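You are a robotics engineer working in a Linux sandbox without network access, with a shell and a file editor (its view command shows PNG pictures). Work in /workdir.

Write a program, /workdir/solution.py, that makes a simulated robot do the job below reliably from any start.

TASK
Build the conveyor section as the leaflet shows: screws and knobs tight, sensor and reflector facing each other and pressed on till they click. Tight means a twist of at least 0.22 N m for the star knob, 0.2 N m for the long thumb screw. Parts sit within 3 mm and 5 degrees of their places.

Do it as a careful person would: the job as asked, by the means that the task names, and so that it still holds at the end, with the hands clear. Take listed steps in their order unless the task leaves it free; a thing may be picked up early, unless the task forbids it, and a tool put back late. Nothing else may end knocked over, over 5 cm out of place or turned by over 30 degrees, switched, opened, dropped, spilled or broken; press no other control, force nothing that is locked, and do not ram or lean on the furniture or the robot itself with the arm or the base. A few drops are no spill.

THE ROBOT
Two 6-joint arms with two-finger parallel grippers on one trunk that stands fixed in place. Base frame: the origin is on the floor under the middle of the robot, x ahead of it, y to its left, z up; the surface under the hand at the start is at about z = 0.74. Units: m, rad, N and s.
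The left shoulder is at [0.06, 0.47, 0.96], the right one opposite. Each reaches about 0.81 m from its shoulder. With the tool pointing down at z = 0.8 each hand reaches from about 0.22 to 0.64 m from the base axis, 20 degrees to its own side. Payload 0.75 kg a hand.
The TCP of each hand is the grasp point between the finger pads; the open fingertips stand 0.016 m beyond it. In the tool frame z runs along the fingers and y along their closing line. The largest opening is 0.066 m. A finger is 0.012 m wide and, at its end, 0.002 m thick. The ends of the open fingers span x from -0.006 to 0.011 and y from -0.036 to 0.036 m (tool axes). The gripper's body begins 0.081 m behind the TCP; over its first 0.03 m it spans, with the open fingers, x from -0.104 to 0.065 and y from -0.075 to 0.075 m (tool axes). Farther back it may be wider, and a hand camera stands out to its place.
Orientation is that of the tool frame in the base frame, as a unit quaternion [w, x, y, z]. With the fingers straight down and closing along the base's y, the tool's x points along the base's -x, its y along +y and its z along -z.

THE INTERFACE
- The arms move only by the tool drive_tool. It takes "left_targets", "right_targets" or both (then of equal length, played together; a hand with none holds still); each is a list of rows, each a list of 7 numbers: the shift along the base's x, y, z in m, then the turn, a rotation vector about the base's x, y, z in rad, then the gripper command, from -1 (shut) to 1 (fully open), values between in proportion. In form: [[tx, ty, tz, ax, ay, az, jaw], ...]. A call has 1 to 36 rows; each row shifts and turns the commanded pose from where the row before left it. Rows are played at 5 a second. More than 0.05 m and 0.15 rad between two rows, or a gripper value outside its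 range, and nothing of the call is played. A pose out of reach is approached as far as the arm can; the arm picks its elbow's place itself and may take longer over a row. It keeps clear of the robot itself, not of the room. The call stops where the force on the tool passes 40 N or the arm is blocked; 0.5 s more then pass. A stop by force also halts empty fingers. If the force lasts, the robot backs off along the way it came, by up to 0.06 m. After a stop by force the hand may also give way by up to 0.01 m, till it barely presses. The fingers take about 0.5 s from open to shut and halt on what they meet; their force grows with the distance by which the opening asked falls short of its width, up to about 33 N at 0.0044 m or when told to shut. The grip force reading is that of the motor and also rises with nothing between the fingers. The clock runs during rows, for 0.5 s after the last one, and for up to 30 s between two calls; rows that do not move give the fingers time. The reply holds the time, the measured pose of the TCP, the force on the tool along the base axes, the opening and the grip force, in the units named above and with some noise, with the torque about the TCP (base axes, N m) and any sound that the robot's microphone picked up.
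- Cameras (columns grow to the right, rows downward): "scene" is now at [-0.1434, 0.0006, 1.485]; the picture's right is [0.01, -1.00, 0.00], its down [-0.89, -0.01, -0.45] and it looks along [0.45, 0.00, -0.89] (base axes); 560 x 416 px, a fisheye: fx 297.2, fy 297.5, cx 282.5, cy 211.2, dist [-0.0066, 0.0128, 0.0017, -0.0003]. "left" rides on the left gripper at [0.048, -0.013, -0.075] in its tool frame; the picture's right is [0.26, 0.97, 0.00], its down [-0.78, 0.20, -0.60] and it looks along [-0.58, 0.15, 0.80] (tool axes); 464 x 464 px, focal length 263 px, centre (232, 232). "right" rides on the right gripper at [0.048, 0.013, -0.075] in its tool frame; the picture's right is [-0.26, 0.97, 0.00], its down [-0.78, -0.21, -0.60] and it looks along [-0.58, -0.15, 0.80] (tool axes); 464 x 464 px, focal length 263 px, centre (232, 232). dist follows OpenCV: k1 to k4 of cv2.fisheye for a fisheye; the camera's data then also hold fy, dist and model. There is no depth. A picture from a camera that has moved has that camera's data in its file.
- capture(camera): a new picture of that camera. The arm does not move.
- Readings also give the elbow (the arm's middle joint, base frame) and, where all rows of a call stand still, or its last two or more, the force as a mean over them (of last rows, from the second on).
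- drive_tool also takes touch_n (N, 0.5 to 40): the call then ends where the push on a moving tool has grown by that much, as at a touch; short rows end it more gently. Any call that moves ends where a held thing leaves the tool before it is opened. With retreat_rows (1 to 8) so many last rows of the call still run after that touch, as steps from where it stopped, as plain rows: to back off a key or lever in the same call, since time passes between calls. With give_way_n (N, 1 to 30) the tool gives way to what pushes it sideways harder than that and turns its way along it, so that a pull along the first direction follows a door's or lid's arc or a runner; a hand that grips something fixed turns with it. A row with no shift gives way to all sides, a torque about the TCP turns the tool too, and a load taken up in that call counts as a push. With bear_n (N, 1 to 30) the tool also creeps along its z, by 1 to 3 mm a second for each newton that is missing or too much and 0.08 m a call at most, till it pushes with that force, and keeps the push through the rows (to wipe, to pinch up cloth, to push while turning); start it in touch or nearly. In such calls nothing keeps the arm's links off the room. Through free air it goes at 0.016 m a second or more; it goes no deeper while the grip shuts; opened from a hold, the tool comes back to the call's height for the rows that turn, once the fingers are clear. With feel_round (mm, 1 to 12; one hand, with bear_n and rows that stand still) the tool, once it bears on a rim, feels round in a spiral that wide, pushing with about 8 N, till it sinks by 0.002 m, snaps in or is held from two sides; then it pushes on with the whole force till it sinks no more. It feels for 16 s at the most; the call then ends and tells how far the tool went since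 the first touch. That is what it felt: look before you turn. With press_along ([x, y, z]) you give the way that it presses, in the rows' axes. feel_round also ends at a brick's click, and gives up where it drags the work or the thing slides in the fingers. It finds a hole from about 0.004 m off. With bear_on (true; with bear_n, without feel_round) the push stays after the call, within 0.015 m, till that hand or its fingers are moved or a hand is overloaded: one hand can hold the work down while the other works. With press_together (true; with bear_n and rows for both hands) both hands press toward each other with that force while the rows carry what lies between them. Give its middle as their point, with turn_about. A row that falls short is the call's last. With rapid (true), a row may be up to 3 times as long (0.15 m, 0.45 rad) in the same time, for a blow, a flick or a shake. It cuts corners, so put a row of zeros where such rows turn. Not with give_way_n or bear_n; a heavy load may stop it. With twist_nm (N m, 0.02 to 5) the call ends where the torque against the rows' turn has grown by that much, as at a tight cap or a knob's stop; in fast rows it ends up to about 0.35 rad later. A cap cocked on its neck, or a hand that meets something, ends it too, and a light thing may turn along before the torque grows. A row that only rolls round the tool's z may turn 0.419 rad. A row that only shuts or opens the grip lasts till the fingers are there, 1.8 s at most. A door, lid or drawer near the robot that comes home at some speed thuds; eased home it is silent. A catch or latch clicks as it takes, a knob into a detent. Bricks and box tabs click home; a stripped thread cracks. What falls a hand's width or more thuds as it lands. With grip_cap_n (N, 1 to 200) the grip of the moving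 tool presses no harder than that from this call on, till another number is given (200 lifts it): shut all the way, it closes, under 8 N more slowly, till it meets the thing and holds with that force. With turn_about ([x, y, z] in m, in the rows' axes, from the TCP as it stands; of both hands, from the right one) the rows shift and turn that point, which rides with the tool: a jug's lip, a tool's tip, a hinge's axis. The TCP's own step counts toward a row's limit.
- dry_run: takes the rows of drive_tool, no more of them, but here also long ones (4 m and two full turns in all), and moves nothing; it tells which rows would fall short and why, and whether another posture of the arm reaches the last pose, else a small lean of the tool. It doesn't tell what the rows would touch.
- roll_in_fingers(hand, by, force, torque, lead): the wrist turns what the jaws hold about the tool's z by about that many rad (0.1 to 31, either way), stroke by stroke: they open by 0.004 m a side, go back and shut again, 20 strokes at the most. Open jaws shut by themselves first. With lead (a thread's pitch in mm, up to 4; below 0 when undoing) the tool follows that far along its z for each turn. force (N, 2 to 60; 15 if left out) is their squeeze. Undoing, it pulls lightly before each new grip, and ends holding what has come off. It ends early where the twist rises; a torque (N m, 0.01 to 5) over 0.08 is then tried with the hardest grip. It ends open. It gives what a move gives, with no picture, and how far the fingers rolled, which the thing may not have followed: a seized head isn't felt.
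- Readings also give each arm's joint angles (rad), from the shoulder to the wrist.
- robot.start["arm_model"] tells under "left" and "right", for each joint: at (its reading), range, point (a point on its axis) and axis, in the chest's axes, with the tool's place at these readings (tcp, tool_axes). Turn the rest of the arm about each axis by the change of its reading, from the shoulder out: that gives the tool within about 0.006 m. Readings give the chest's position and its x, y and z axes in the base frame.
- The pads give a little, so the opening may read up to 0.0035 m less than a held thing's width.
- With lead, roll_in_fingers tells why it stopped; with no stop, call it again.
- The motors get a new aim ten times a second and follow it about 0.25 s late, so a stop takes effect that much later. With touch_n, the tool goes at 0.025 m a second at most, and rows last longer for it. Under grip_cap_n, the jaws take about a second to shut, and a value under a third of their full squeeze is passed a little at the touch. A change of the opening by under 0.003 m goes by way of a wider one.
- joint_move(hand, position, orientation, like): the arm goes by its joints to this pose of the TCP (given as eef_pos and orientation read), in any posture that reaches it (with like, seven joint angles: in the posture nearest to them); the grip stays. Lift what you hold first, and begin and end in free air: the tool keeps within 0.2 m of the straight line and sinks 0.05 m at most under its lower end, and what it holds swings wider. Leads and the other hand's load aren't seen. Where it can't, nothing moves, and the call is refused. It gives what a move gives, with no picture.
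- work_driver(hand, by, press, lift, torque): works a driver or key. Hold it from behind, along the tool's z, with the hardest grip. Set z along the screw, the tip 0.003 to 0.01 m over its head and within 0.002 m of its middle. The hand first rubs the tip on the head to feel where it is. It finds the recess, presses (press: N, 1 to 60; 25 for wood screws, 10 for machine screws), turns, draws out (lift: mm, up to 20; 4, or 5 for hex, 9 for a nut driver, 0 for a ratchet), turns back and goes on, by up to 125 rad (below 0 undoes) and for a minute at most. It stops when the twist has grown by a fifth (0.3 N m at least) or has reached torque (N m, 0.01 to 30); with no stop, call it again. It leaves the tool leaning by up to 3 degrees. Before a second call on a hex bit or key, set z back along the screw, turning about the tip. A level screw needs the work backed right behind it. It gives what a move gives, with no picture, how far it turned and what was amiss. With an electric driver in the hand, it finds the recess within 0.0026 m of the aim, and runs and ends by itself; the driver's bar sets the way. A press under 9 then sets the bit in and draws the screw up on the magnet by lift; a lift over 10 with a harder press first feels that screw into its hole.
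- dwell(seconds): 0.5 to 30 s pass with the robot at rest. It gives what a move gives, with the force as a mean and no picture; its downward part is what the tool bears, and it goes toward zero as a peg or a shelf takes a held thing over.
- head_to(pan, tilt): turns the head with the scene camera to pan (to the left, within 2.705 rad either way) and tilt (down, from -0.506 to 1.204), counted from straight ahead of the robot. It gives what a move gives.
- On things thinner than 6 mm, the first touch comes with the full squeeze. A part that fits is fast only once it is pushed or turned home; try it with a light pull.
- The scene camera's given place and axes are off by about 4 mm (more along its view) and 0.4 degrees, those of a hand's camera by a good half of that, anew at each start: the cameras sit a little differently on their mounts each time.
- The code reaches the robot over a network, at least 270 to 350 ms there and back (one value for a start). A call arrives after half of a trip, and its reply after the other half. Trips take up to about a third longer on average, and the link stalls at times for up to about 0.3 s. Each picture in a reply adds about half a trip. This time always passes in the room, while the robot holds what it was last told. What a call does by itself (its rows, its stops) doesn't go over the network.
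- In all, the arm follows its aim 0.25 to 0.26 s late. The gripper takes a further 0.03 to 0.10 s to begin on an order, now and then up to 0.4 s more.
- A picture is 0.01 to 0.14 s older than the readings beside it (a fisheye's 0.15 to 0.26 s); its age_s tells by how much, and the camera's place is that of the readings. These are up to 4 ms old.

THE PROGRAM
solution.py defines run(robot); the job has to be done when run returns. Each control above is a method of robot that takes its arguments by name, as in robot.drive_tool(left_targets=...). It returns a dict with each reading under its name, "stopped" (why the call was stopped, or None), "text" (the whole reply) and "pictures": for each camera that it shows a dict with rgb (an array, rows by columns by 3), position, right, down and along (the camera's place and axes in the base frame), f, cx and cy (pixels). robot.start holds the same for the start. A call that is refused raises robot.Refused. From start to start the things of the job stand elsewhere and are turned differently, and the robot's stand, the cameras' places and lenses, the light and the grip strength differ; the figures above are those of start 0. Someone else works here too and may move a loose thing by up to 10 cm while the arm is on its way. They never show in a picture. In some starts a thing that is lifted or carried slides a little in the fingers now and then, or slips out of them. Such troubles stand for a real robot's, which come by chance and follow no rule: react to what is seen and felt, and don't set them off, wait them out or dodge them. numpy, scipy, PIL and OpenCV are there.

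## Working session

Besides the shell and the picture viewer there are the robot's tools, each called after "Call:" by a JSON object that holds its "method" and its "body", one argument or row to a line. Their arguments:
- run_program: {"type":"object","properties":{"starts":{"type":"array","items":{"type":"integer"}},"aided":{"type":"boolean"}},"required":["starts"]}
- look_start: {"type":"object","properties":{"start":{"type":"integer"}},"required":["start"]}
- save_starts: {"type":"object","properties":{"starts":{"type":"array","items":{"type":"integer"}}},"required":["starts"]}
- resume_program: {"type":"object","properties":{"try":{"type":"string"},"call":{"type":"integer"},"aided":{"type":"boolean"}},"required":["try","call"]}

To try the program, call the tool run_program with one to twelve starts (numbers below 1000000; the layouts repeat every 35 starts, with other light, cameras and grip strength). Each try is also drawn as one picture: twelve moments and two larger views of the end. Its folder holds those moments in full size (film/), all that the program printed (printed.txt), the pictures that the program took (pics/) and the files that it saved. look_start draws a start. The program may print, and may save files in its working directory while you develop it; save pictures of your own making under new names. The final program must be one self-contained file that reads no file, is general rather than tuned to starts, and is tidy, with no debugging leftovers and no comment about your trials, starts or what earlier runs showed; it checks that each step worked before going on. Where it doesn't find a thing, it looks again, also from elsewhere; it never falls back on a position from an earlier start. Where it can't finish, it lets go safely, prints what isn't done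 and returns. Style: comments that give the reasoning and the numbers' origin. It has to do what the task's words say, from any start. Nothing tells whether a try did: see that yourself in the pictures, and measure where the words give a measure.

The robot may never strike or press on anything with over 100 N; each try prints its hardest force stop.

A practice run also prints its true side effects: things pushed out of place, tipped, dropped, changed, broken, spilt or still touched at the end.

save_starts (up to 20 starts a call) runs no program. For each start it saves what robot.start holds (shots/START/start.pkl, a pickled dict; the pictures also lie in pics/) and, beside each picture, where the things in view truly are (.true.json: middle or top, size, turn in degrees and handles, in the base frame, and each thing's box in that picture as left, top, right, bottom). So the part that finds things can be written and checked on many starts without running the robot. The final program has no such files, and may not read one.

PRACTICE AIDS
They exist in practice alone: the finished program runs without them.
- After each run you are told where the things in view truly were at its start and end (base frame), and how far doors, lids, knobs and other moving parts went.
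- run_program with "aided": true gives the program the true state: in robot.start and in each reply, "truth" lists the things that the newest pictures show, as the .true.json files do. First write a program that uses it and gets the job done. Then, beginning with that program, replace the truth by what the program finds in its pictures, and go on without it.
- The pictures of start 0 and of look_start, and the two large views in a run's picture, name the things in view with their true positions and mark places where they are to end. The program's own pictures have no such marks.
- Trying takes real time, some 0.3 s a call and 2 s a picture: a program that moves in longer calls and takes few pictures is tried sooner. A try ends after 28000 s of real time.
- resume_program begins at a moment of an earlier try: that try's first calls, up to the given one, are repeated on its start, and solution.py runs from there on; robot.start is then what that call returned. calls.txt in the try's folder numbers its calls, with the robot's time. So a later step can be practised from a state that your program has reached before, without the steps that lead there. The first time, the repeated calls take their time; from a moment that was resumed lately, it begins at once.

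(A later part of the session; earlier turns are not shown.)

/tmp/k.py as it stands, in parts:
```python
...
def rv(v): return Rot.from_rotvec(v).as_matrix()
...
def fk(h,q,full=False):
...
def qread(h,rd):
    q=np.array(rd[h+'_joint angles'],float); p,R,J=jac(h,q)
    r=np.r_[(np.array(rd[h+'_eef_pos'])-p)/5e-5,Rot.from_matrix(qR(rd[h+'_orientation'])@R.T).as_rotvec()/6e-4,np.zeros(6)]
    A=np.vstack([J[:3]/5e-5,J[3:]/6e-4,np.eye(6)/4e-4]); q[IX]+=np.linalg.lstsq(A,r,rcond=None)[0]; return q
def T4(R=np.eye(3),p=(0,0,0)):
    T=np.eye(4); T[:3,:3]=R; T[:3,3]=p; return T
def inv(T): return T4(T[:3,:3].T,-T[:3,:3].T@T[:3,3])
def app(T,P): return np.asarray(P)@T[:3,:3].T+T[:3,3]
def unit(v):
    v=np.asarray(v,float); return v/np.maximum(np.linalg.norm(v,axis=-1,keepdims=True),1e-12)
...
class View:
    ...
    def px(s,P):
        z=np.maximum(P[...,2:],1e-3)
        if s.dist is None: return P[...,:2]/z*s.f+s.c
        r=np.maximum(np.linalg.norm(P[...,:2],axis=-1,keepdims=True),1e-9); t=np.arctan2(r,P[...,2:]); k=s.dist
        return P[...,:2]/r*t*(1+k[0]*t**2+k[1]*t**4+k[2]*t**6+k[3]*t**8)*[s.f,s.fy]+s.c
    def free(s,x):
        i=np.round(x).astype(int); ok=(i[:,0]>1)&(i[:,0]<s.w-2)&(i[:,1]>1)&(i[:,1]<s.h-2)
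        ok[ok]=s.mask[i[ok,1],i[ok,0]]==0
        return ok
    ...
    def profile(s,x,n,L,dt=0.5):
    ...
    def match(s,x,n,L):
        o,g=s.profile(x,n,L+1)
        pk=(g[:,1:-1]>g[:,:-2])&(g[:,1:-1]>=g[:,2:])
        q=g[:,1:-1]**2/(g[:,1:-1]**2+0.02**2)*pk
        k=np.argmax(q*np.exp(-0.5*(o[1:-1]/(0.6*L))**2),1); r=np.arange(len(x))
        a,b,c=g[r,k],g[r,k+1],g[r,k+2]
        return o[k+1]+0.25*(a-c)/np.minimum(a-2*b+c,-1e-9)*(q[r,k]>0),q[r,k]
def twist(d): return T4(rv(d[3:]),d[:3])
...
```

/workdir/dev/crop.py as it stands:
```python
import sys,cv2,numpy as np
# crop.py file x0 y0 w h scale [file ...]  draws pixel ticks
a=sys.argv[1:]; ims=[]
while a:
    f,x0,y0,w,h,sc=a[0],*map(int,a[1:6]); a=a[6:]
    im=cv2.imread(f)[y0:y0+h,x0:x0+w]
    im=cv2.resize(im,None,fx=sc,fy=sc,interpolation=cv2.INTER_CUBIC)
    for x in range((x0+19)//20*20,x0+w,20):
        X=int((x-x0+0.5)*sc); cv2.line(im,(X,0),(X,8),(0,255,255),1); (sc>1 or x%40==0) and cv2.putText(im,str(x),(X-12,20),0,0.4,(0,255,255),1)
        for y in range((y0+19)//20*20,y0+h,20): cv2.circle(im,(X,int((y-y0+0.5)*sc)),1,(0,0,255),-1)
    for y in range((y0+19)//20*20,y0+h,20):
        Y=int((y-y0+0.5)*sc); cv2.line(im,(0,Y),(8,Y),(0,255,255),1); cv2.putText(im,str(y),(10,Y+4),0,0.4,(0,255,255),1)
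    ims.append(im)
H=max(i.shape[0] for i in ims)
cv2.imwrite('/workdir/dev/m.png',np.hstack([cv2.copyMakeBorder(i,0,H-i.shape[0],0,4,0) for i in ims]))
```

View /workdir/dev/m.png

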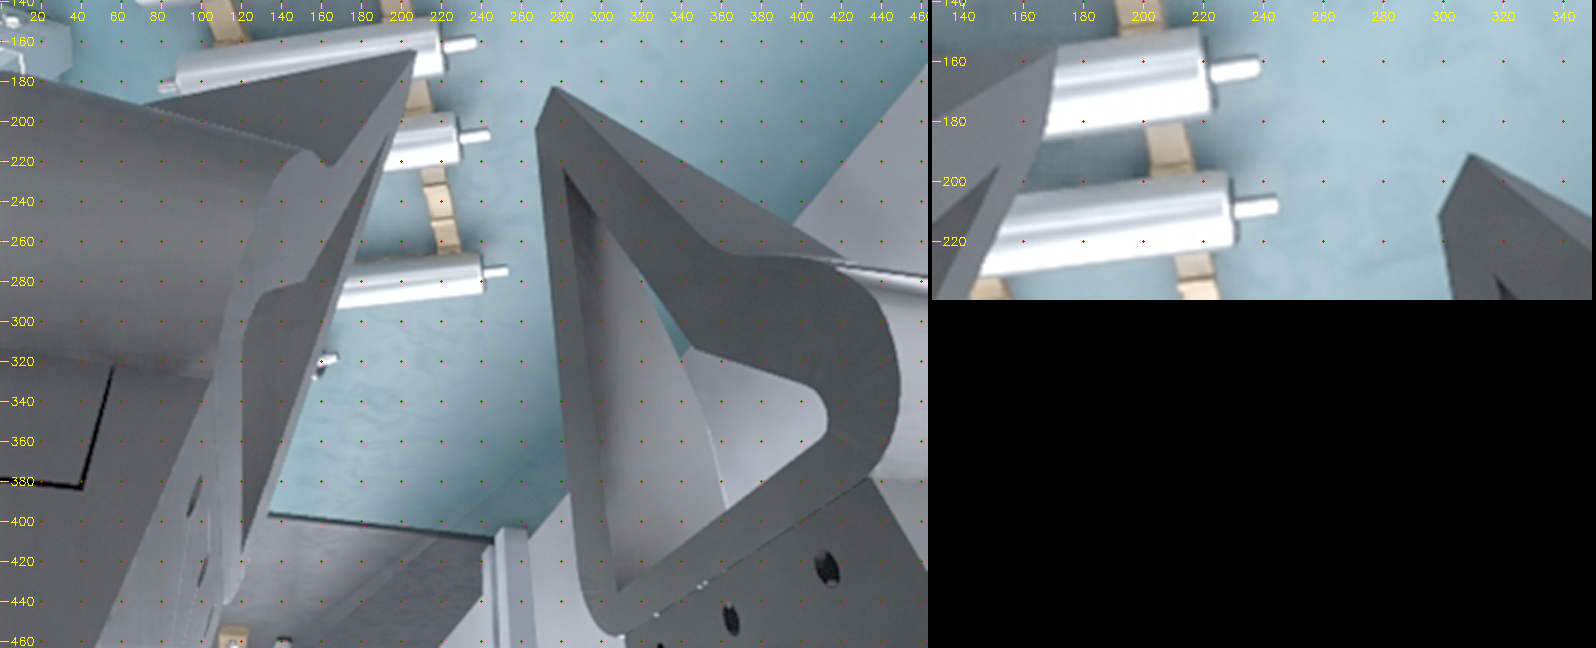

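```bash
cd /workdir; cat > dev/g1.py <<'E'
MOUNT={}
for h,m in (('left',1),('right',-1)):
    R=np.array([[0.256*m,0.967,0],[-0.776,0.2055*m,-0.5965],[-0.5766,0.153*m,0.8026]]).T
    U,_,V=np.linalg.svd(R); MOUNT[h]=T4(U@V,[0.0477,-0.0125*m,-0.0755])
def bp(h,px,y):
    M=MOUNT[h]; d=M[:3,:3]@[(px[0]-231.5)/263,(px[1]-231.5)/263,1]; t=(y-M[1,3])/d[1]; return np.round((M[:3,3]+t*d)*1000,1)
for p in [(277,183),(267,204),(290,430),(355,260),(400,268),(440,290),(449,330),(435,377),(308,457)]: print(p,bp('left',p,0.013))
for p in [(309,191),(299,211)]: print(p,bp('left',p,0.02665))
for p in [(171,155),(169,170)]: print(p,bp('left',p,-0.02665))
E
cat dev/base.py dev/kin.py dev/vis0.py dev/g1.py > /tmp/k.py; python3 /tmp/k.py; python3 -c "
import pickle
L=pickle.load(open('/workdir/runs/008_start0/log.pkl','rb'))
for e in L:
    if isinstance(e[1],str) and e[1]=='pic': print({k:v for k,v in e[2].items() if k!='rgb'}); break
import json,glob
print([ (round(json.load(open(f'/workdir/shots/{s}/pics/000_left.json'))['f'],1),round(json.load(open(f'/workdir/shots/{s}/pics/000_right.json'))['f'],1)) for s in range(12)])
"
```

```text
(277, 183) [12.5 13.   7. ]
(267, 204) [ 2.8 13.   8.7]
(290, 430) [ -6.2  13.  -58.3]
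(355, 260) [ 25.8  13.  -45.6]
(400, 268) [ 31.1  13.  -52.6]
(440, 290) [ 33.3  13.  -57.8]
(449, 330) [ 31.5  13.  -61.2]
(435, 377) [ 27.4  13.  -63.6]
(308, 457) [ -1.1  13.  -63.3]
(309, 191) [10.9 26.6 10.7]
(299, 211) [ 1.9 26.6 10.9]
(171, 155) [  2.9 -26.6  31.3]
(169, 170) [ -3.9 -26.6  31.2]
{'position': array([0.2989, 0.3863, 0.998 ]), 'right': array([-0.2569,  0.9664, -0.0085]), 'down': array([0.7788, 0.2123, 0.5903]), 'along': array([ 0.5722,  0.145 , -0.8071]), 'f': 262.6, 'cx': 232.0, 'cy': 232.0, 'age_s': 0.022}
[(262.6, 262.6), (262.6, 262.6), (262.6, 262.6), (262.6, 262.6), (262.6, 262.6), (262.6, 262.6), (262.6, 262.6), (262.6, 262.6), (262.6, 262.6), (262.6, 262.6), (262.6, 262.6), (262.6, 262.6)]
```

```bash
cd /workdir; cat > dev/g2.py <<'E'
from scipy.optimize import least_squares
def proj(M,P): Pc=app(inv(M),np.asarray(P)/1000); return Pc[...,:2]/Pc[...,2:]*262.6+231.5
pts=[(66.1,-1,0,(152,152)),(66.1,-1,1,(153,168)),(66.1,1,0,(325,196)),(66.1,1,1,(315,215)),(53.3,-1,0,(171,155)),(53.3,-1,1,(169,170)),(53.3,1,0,(309,191)),(53.3,1,1,(299,211)),(26,-1,0,(207,165)),(26,1,0,(277,183)),(26,1,1,(267,204)),(0,1,0,(243,174))]
lin=[(26,1,1,(290,430)),(66.1,1,1,(367,450)),(66.1,-1,1,(30,390)),(26,-1,1,(133,397)),(26,1,0,(397,253)),(66.1,1,0,(440,270)),(26,-1,0,(70,191)),(66.1,-1,0,(0,162))]
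def P(x,w,m,k,far=0):
    if k==0: p=[x[0],x[2],16] if not far else [x[3],x[4],-30]
    else: p=[x[1],0,x[6]] if not far else [x[5],0,-30]
    return np.array([p[0],m*(w/2+p[1]),p[2]])
def res(x):
    M=MOUNT['left']@twist(np.r_[x[7:10]/1000,np.radians(x[10:13])]); r=[]
    for w,m,k,u in pts: r+=list(proj(M,P(x,w,m,k))-u)
    for w,m,k,u in lin:
        a=proj(M,P(x,w,m,k)); b=proj(M,P(x,w,m,k,1)); t=unit(b-a); r.append(t[0]*(u[1]-a[1])-t[1]*(u[0]-a[0]))
    return np.r_[r,x[7:10]/1.5,x[10:13]/0.25]
s=least_squares(res,[11,0,0,20,20,-5,16]+[0]*6); print(s.x,np.round(s.fun,1))
E
cat dev/base.py dev/kin.py dev/vis0.py <(head -4 dev/g1.py) dev/g2.py > /tmp/k.py; python3 /tmp/k.py
```

```text
[ 9.1967  1.203   0.1471 17.004  22.6339 -5.2647 16.4148  1.2511 -0.014   0.5739  0.517  -1.3606 -1.3838] [ -0.3  -2.   -2.5   2.2  -0.7   0.4  -0.5  -2.4  -1.3  -0.2  -1.4   4.6  -0.1   1.3   0.8  -2.2   0.   -0.1  -1.7   0.2   0.6  -3.5  -0.9   0.3 -11.    6.4
  -1.9  13.8  -9.4   5.   -1.4  -3.1   0.8  -0.    0.4   2.1  -5.4  -5.5]
```

```bash
cd /workdir; python3 - <<'E'
import cv2,numpy as np
rows=[]
for k in range(6):
    i=cv2.imread(f'/tmp/f0_left_{k}.png'); i=(255*(i/255.)**0.5).astype(np.uint8)
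    xa=[152,171,189,207,225,243][k]; ya=[152,155,160,165,169,174][k]; xb=[325,309,293,277,260,243][k]; yb=[196,191,187,183,178,174][k]
    r=[]
    for x,y in ((xa,ya),(xb,yb)):
        c=cv2.resize(i[y-10:y+40,x-25:x+20],None,fx=5,fy=5,interpolation=cv2.INTER_CUBIC)
        for a in range(0,45,5):
            for b in range(0,50,5): cv2.circle(c,(a*5+2,b*5+2),1,(0,0,255) if (a,b)!=(25,10) else (0,255,255),-1)
        r.append(c)
    rows.append(np.vstack(r))
cv2.imwrite('dev/m.png',np.hstack(rows))
E
```

```text
(no output)
```

View /workdir/dev/m.png

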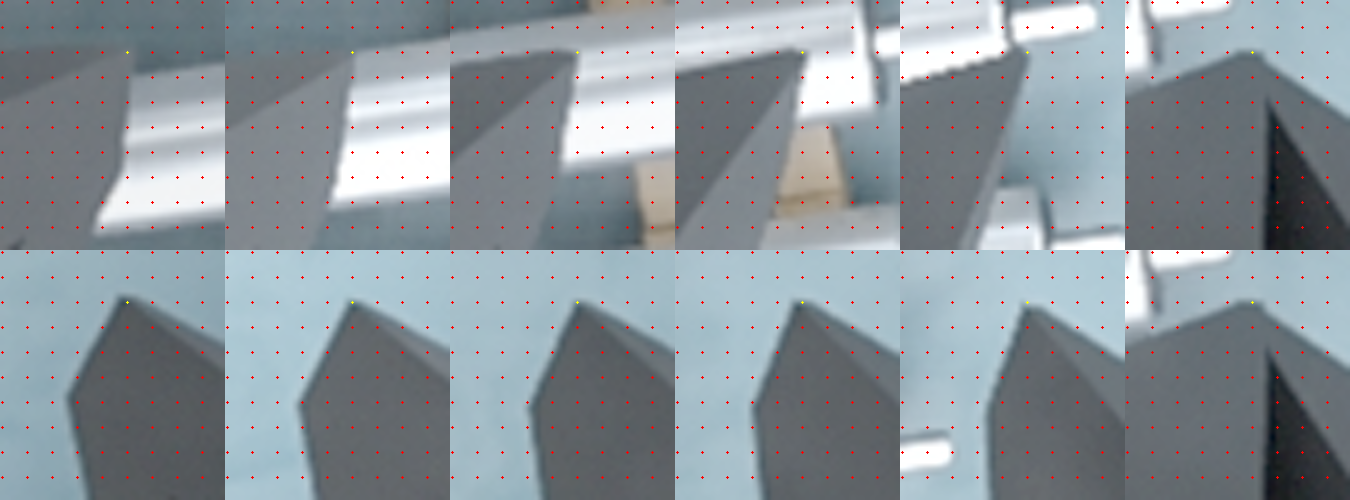

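```bash
cd /workdir; cat > dev/g2.py <<'E'
from scipy.optimize import least_squares
def proj(M,P): Pc=app(inv(M),np.asarray(P)/1000); return Pc[...,:2]/Pc[...,2:]*262.6+231.5
pts=[(66.1,-1,0,(153.5,151)),(66.1,-1,1,(151,176)),(66.1,1,0,(324,194.5)),(66.1,1,1,(313,215)),(53.3,-1,0,(171.5,155.5)),(53.3,1,0,(309,190.5)),(53.3,1,1,(298.5,211.5)),(39.9,1,0,(293,186.5)),(39.9,1,1,(283.5,208)),(39.9,-1,0,(189,160)),(26,-1,0,(208,165)),(26,1,0,(277,182.5)),(26,1,1,(267,204)),(12.8,1,0,(260,178.5)),(12.8,1,1,(252,200)),(12.8,-1,0,(225.5,169)),(0,1,0,(243,173.5))]
for k in (0,1):
    s=least_squares(lambda x:np.concatenate([proj(MOUNT['left'],[x[0],x[1]+m*(w/2+x[3]),x[2]])-u for w,m,kk,u in pts if kk==k]+[x[3:]*0.1]),[10,0,16,0]); print(s.x,np.round(s.fun,1))
E
cat dev/base.py dev/kin.py dev/vis0.py <(head -4 dev/g1.py) dev/g2.py > /tmp/k.py; python3 /tmp/k.py;  python3 dev/crop.py /tmp/g0.png 0 140 464 324 2
```

```text
[ 8.7339  2.2793 16.6798  0.3391] [-0.5  0.3  0.  -0.6 -0.5  0.3  0.1 -0.3  0.2 -0.3  0.4  0.4  0.2  0.1 -0.7 -0.5 -0.  -0.5  0.   0.4  0.8  0.4  0. ]
[-1.1033  2.2274 16.262   0.1815] [-0.2  0.6 -0.  -0.4  0.2 -0.2 -0.1 -0.3  0.3 -0.1 -0.3  0.3  0. ]
```

View /workdir/dev/m.png

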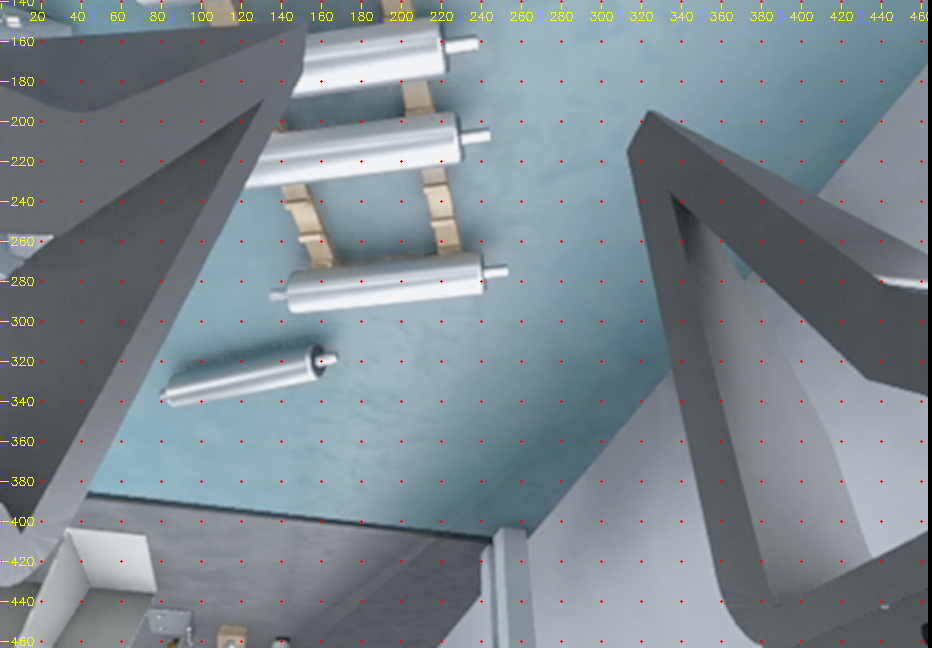

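```bash
cd /workdir; cat > dev/g3.py <<'E'
import json
def loadpic(f):
    p=json.load(open(f[:-4]+'.json')); p['rgb']=cv2.imread(f)[...,::-1].copy(); return p
sets=[]
for s in (0,3):
    L=pickle.load(open(f'runs/008_start{s}/log.pkl','rb'))
    for h in ('left','right'):
        sets.append((h,[(e[3]*1000,View(e[2])) for e in L if isinstance(e[1],str) and e[1]=='pic' and e[0]==h and e[3]>0.02]))
for s in range(1,35):
    st=pickle.load(open(f'shots/{s}/start.pkl','rb'))
    for h in ('left','right'): sets.append((h,[(st[h+'_gripper_width']*1000,View(st['pictures'][h]))]))
def fpts(g,w):
    xa,xb,zt,xb2,t,xc,yc,y0=g; P=[];D=[]
    for m in (-1,1):
        for a,b,n in (((xa,0,zt),(xb,0,zt),4),((xb,0,zt),(xb2,0,-50),20),((xa,t,zt),(xc,yc,-20),14)):
            a=np.array(a)+[0,w/2+y0,0]; b=np.array(b)+[0,w/2+y0,0]; a[1]*=m; b[1]*=m
            for u in (np.arange(n)+0.5)/n: P.append(a+(b-a)*u); D.append(unit(b-a))
    return np.array(P)/1000,np.array(D)
def pr(h,d,v,P): return v.px(app(inv(T4(p=d[:3]/1000)@MOUNT[h]@T4(rv(np.radians(d[3:])))),P))
# initial line ends from hand-picked silhouette points in start 0
from scipy.optimize import least_squares
lin=[(26,1,1,(290,430)),(66.1,1,1,(360,430)),(66.1,-1,1,(43,386)),(26,-1,1,(133,397)),(26,1,0,(397,253)),(66.1,1,0,(463,266)),(26,-1,0,(70,191)),(66.1,-1,0,(35,162))]
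v0=sets[0][1][0][1]; d0=np.array([0,-2.25,0,0,0,0.])
def r0(x):
    r=[]
    for w,m,k,u in lin:
        P,D=fpts([8.7,-1.1,16.5,x[0],x[1],x[2],x[3],0.2],w); o=(0 if m<0 else 38)+(4 if k else 24); a,b=pr('left',d0,v0,P[[o,o+10]]); t=unit(b-a); r.append(t[0]*(u[1]-a[1])-t[1]*(u[0]-a[0]))
    return r
s=least_squares(r0,[-5,1,17,20]); print(s.x,s.fun)
g=np.array([8.7,-1.1,16.5,*s.x,0.2]); ds=np.zeros((len(sets),6))
def score(h,d,vs):
    sc=0
    for w,v in vs[:1]:
        P,D=fpts(g,w); x=pr(h,d,v,P); t=unit(pr(h,d,v,P+1e-4*D)-x); n=np.c_[-t[:,1],t[:,0]]; o,G=v.profile(x,n,2,1); G=G.max(1); sc+=(G*G/(G*G+0.02**2)).mean()
    return sc
for i,(h,vs) in enumerate(sets):
    c=[np.array([a,b,cc,0,0,0.]) for a in np.arange(-3,3.1,0.75) for b in np.arange(-3,3.1,0.75) for cc in (-2,0,2)]
    ds[i]=max(c,key=lambda d:score(h,d,vs))
for L in (6,4,3,2,2,1.5):
    N=8+6*len(sets); H=np.zeros((N,N)); b=np.zeros(N); Q=[]
    for i,(h,vs) in enumerate(sets):
        for w,v in vs:
            P,D=fpts(g,w); x=pr(h,ds[i],v,P); t=unit(pr(h,ds[i],v,P+1e-4*D)-x); n=np.c_[-t[:,1],t[:,0]]
            off,q=v.match(x,n,L); q=q*v.free(x)/(1+(off/(0.4*L))**2); Q.append(np.sqrt((q*off**2).sum()/q.sum()))
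            J=np.stack([((pr(h,ds[i],v,fpts(g+1e-3*e,w)[0])-x)*n).sum(1)/1e-3 for e in np.eye(8)]+[((pr(h,ds[i]+1e-3*e,v,P)-x)*n).sum(1)/1e-3 for e in np.eye(6)],1)
            ix=np.r_[0:8,8+6*i:14+6*i]; H[np.ix_(ix,ix)]+=(J.T*q)@J; b[ix]+=(J.T*q)@off
    W=np.r_[[0.01]*8,np.tile([1/1.5**2]*3+[1/0.25**2]*3,len(sets))]
    dx=np.linalg.solve(H+np.diag(W),b-W*np.r_[np.zeros(8),ds.ravel()]); g+=dx[:8]; ds+=dx[8:].reshape(-1,6); print(L,g,np.median(Q),np.max(Q))
print(ds[:4]); 
for k in (0,1): print(ds[k::2].mean(0),ds[k::2].std(0))
E
cat dev/base.py dev/kin.py dev/vis0.py <(head -4 dev/g1.py) dev/g3.py > /tmp/k.py; time python3 /tmp/k.py
```

```text
[-12.1952 -13.2519  16.502   12.7533] [-3.8809  8.6219 12.7583 29.1696  0.1416 -0.1006  0.0208  0.0178]
6 [  8.5181  -2.9938  21.0024 -15.0378 -16.357   17.5023  10.1846   1.4183] 1.800087594015297 3.048821329408515
4 [  9.3776  -3.5168  21.1312 -15.5883 -19.1054  17.7696   8.9408   1.669 ] 1.09602258327591 1.714078481205663
3 [ 10.1522  -3.701   21.0782 -15.833  -21.5059  17.7701   8.9255   1.7762] 0.8528244996534375 1.4433602689536449
2 [ 11.1274  -3.6987  20.9927 -15.9909 -24.9884  17.5036   9.9723   1.8137] 0.6706290977360129 1.0631078260765776
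2 [ 11.8176  -3.6989  21.0214 -16.1972 -27.3622  17.1229  11.4635   1.8626] 0.6842013054733598 1.054536373927831
1.5 [ 12.4624  -3.6289  21.0549 -16.5151 -29.6272  16.4629  13.9654   1.9196] 0.5864670276913317 0.867492204251057
[[-0.6412 -1.1802 -1.3027  0.2761 -0.4777 -0.7571]
 [ 0.7731 -0.0947 -3.8642  0.3024  0.132   0.4715]
 [ 0.9465  0.1423 -2.3611  0.1317 -0.0912 -0.5241]
 [ 1.1714 -2.0687 -4.2839  0.294  -0.0241  0.4799]]
[-0.0072  1.2449  0.4555  0.1293 -0.2623 -0.4333] [1.6442 1.1615 2.1114 0.0836 0.0939 0.1296]
[ 0.0073 -0.8558 -0.457   0.1403  0.32    0.4971] [1.4641 1.3045 1.9312 0.0734 0.1381 0.117 ]
real	0m14.205s
user	0m13.797s
sys	0m0.572s
```

```bash
cd /workdir; python3 - <<'E'
s=open('dev/g3.py').read()
s=s.replace("xa,xb,zt,xb2,t,xc,yc,y0=g; P","xa,xb,zt,xb2,yb2,xc,yc,y0=g; t=1.0; P").replace("(xb2,0,-50)","(xb2,yb2,-50)").replace("[-5,1,17,20]","[-5,0,17,20]")
open('dev/g3.py','w').write(s)
E
cat dev/base.py dev/kin.py dev/vis0.py <(head -4 dev/g1.py) dev/g3.py > /tmp/k.py; time python3 /tmp/k.py
```

```text
[-24.7457   6.5608  15.5383  18.5661] [ 0.2558 -0.358  -0.3296  0.2987 -0.4376 -1.2741  0.7178 -2.9422]
6 [  8.0673  -1.8919  16.2332 -25.4503   6.4123  15.2702  17.5595   0.1417] 1.1873490485860612 2.4932094617834535
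4 [  8.2234  -1.8771  16.0054 -25.337    6.3945  15.2792  17.4589   0.1217] 0.3850099428220306 1.0383802561748696
3 [  8.2523  -1.8819  15.9698 -25.3042   6.3817  15.2746  17.444    0.1242] 0.2855480333959006 0.6274782476631366
2 [  8.2599  -1.8856  15.9518 -25.2945   6.3773  15.2655  17.4639   0.1259] 0.2511868149819193 0.5377937406277521
2 [  8.2638  -1.8842  15.9439 -25.2953   6.379   15.263   17.4725   0.1248] 0.24951780766018952 0.5398809126984438
1.5 [  8.2663  -1.8849  15.9418 -25.2856   6.3741  15.2513  17.5189   0.1249] 0.22084496684650234 0.49428915175823035
[[-0.7407 -2.0548 -0.4105  0.0374 -0.0241 -0.1433]
 [ 0.751   0.4395 -3.0329  0.0477 -0.1149 -0.0631]
 [ 0.6409  0.0175 -0.8103  0.029   0.0438 -0.2201]
 [ 1.1683 -2.3377 -3.5832  0.076   0.1161  0.1032]]
[ 0.2039  0.09   -0.0981  0.0176  0.0223 -0.0443] [1.3441 1.1657 2.0282 0.0832 0.0773 0.1976]
[-0.2039 -0.1015  0.0981 -0.0177 -0.0434  0.0338] [1.461  1.4877 2.0154 0.0796 0.0812 0.1333]
real	0m14.808s
user	0m14.656s
sys	0m0.352s
```

```bash
cd /workdir; R=runs/005_start0/pics; python3 - <<'E'
import cv2,numpy as np
R='/workdir/runs/005_start0/pics/'
def c(f,x,y,w,h,sc,g=0.7):
    i=cv2.imread(R+f+'_right.png')[::-1,::-1][y:y+h,x:x+w]; i=(255*(i/255.)**g).astype(np.uint8)
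    return cv2.resize(i,None,fx=sc,fy=sc,interpolation=cv2.INTER_CUBIC)
a=[c('038',185,245,140,135,3),c('051',210,260,100,101,4),c('043',200,262,70,101,4),c('033',210,262,70,101,4)]
H=max(i.shape[0] for i in a); a=np.hstack([cv2.copyMakeBorder(i,0,H-i.shape[0],0,0,0) for i in a]); cv2.imwrite('/workdir/dev/m.png',a)
E
```

```text
(no output)
```

View /workdir/dev/m.png

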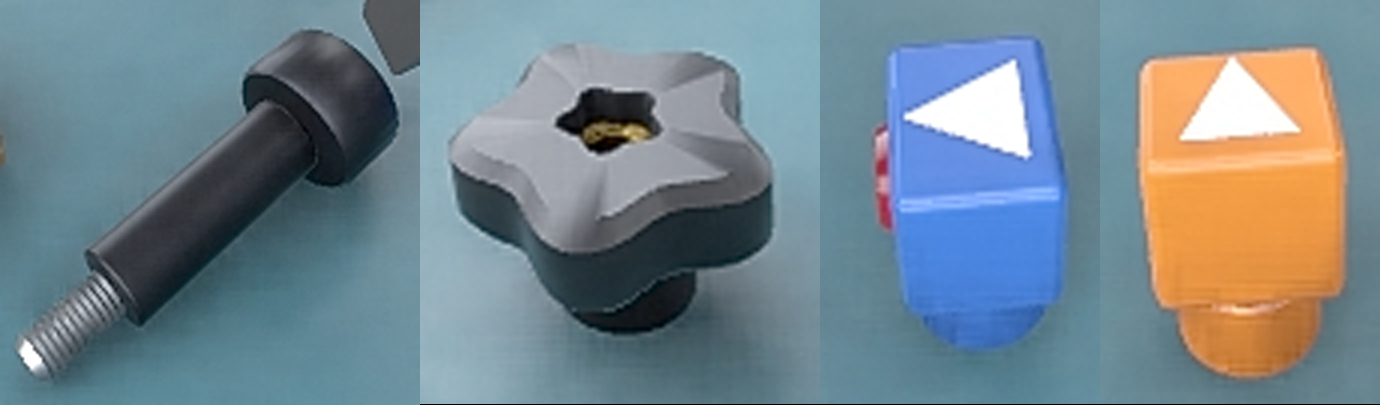

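```bash
cd /workdir; cat > /tmp/b.py <<'E'
import json
Ms={'left':[],'right':[]}; zs=set(); tl={}
for s in range(35):
    st=pickle.load(open(f'shots/{s}/start.pkl','rb'))
    for h in Ms:
        q=qread(h,st); p,R=fk(h,q); Ms[h].append(inv(T4(R,p))@View(st['pictures'][h]).T)
    t=json.load(open(f'shots/{s}/pics/000_scene.true.json')); t=t if isinstance(t,list) else t.get('things',t)
    for o in t:
        if o['name']=='conveyor frame': zs.add(o['foot_top_z'][0])
        tl.setdefault(o['name'],set()).add((o['tilt'],o['centre'][2]))
np.set_printoptions(precision=5)
for h in Ms:
    M=np.mean(Ms[h],0); print(M[:3],np.degrees(Rot.from_matrix(M[:3,:3]).as_euler('ZYX')),np.std(Ms[h],0).max())
print(zs,tl)
am=st['arm_model']; print([ (j['range']) for j in am['left']['joints']] if 'joints' in am['left'] else am['left'])
print([ (j['range']) for j in am['right']['joints']])
E
cat dev/base.py dev/kin.py dev/vis0.py /tmp/b.py > /tmp/k.py; python3 /tmp/k.py; cat dev/e6.py | head -50
```

```text
[[ 0.25656 -0.77529 -0.57715  0.04775]
 [ 0.96653  0.20595  0.15299 -0.01267]
 [ 0.00025 -0.59709  0.80218 -0.07535]] [ 75.13417  -0.01451 -36.66147] 0.0011968376024768296
[[-0.2566  -0.77527 -0.57715  0.04765]
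 [ 0.96652 -0.20583 -0.15323  0.01266]
 [-0.      -0.59714  0.80213 -0.07515]] [104.86858   0.00012 -36.66568] 0.0012845294106795604
{0.74} {'conveyor frame': {(0, 0.785)}, 'short steel roller': {(0, 0.754), (3, 0.762)}, 'guide rail': {(0, 0.751)}, 'end stop': {(0, 0.762)}, 'star knob': {(0, 0.752)}, 'long thumb screw': {(82, 0.75), (76, 0.747), (82, 0.749)}, 'light sensor': {(0, 0.76)}, 'reflector': {(0, 0.76)}}
{'at': [0.75782, 0.33528, 0.0, 1.4207, 0.0014, 1.40935, 0.75224], 'range': [[-3.05433, 3.05433], [-1.81514, 1.22173], [0.0, 0.0], [0.03491, 3.10669], [-3.05433, 3.05433], [-1.8326, 2.19911], [-3.05433, 3.05433]], 'point': [[0.06, 0.47, -0.0481], [0.06, 0.47, 0.0], [0.06, 0.47, 0.0], [0.1725, 0.3635, 0.2637], [0.3153, 0.2284, 0.2269], [0.3867, 0.1608, 0.2085], [0.3848, 0.1624, 0.1038]], 'axis': [[0.0, 0.0, -1.0], [0.6873, 0.7263, 0.0], [0.0, 0.0, 0.0], [0.6873, 0.7263, 0.0], [-0.7139, 0.6756, 0.1841], [0.6872, 0.7265, -0.0014], [0.0181, -0.0153, 0.9997]], 'slides': [False, False, False, False, False, False, False], 'tcp': [0.3832, 0.1639, 0.0088], 'tool_axes': [[-0.9998, 0.0044, 0.0174], [0.0047, 0.9999, 0.0152], [-0.0173, 0.0153, -0.9997]]}
def quat(R): q=Rot.from_matrix(R).as_quat(); return [float(q[3]),*map(float,q[:3])]
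def run(robot):
    log=[]; cmd={}
    def step(Q,tail=1,jaw=1,tag=''):
        kw={}
        for h in SIDE:
            p,R=fk(h,Q[h]); p0,R0=fk(h,cmd[h]); d=p-p0; w=Rot.from_matrix(R@R0.T).as_rotvec()
            kw[h]=(d,w)
        n=max(1,*[int(np.ceil(max(np.linalg.norm(d)/0.04,np.linalg.norm(w)/0.13))) for d,w in kw.values()])
        o=robot.drive_tool(**{h+'_targets':[[*map(float,d/n),*map(float,w/n),jaw]]*n+[[0]*6+[jaw]]*tail for h,(d,w) in kw.items()})
        cmd.update({h:Q[h].copy() for h in SIDE}); log.append((tag,dict(cmd),o))
        if o['stopped']: print(o['stopped'])
    for h in SIDE:
        p=[0.33,-0.40*SIDE[h],0.95]; o=robot.joint_move(hand=h,position=p,orientation=quat(DOWN)); cmd[h]=ik(h,p,DOWN)
    print(o['text'][:200])
    for i in range(3): step(cmd,tail=2,tag='still')
    for j in (0.5,0,-0.5,1): step(cmd,tail=2,jaw=j,tag='jaw')
    for k,(x,y,z) in enumerate([(0.33,0.40,0.88),(0.42,0.22,0.88),(0.42,0.03,0.88)]):
        Q0={h:ik(h,[x if k<2 or h=='left' else 0.5,(y if k<2 or h=='left' else 0.12)*-SIDE[h]+(0.07 if k==2 and h=='left' else 0)+(-0.03 if k==2 and h=='right' else 0),z],DOWN) for h in SIDE}
        step(Q0,tail=2,tag='go')
        for a in [6,12,18,24,30,24,18,12,6,0,-6,-12,-18,-24,-30,-24,-18,-12,-6,0,6,12]:
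            step({h:Q0[h]+a*1e-3*np.array([0.5,1,0,-0.8,0.5,0.5,0.5]) for h in SIDE},tag='loop%d'%k)
    pickle.dump(log,open('log.pkl','wb'))Traceback (most recent call last):
  File "/tmp/k.py", line 231, in <module>
    print([ (j['range']) for j in am['right']['joints']])
                                  ~~~~~~~~~~~^^^^^^^^^^
KeyError: 'joints'
```

```bash
cd /workdir; cat > /tmp/b.py <<'E'
import json,collections
sz={}
for s in range(35):
    t=json.load(open(f'shots/{s}/pics/000_scene.true.json')); t=t if isinstance(t,list) else t.get('things',t)
    for o in t:
        sz.setdefault((o['name'],tuple(o['size']),o['tilt']),[]).append(s)
for k,v in sz.items(): print(k,len(v),v if len(v)<25 else '')
E
python3 /tmp/b.py
```

```text
('conveyor frame', (0.346, 0.176, 0.09), 0) 35 
('short steel roller', (0.156, 0.028, 0.028), 3) 190 
('short steel roller', (0.156, 0.028, 0.028), 0) 20 [0, 1, 6, 8, 11, 12, 13, 14, 14, 17, 17, 18, 21, 23, 23, 24, 25, 26, 32, 33]
('guide rail', (0.292, 0.022, 0.022), 0) 70 
('end stop', (0.04, 0.112, 0.044), 0) 35 
('star knob', (0.036, 0.036, 0.025), 0) 70 
('long thumb screw', (0.026, 0.026, 0.071), 82) 69 
('light sensor', (0.024, 0.02, 0.04), 0) 35 
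('reflector', (0.024, 0.02, 0.04), 0) 35 
('long thumb screw', (0.026, 0.026, 0.071), 76) 1 [10]
```

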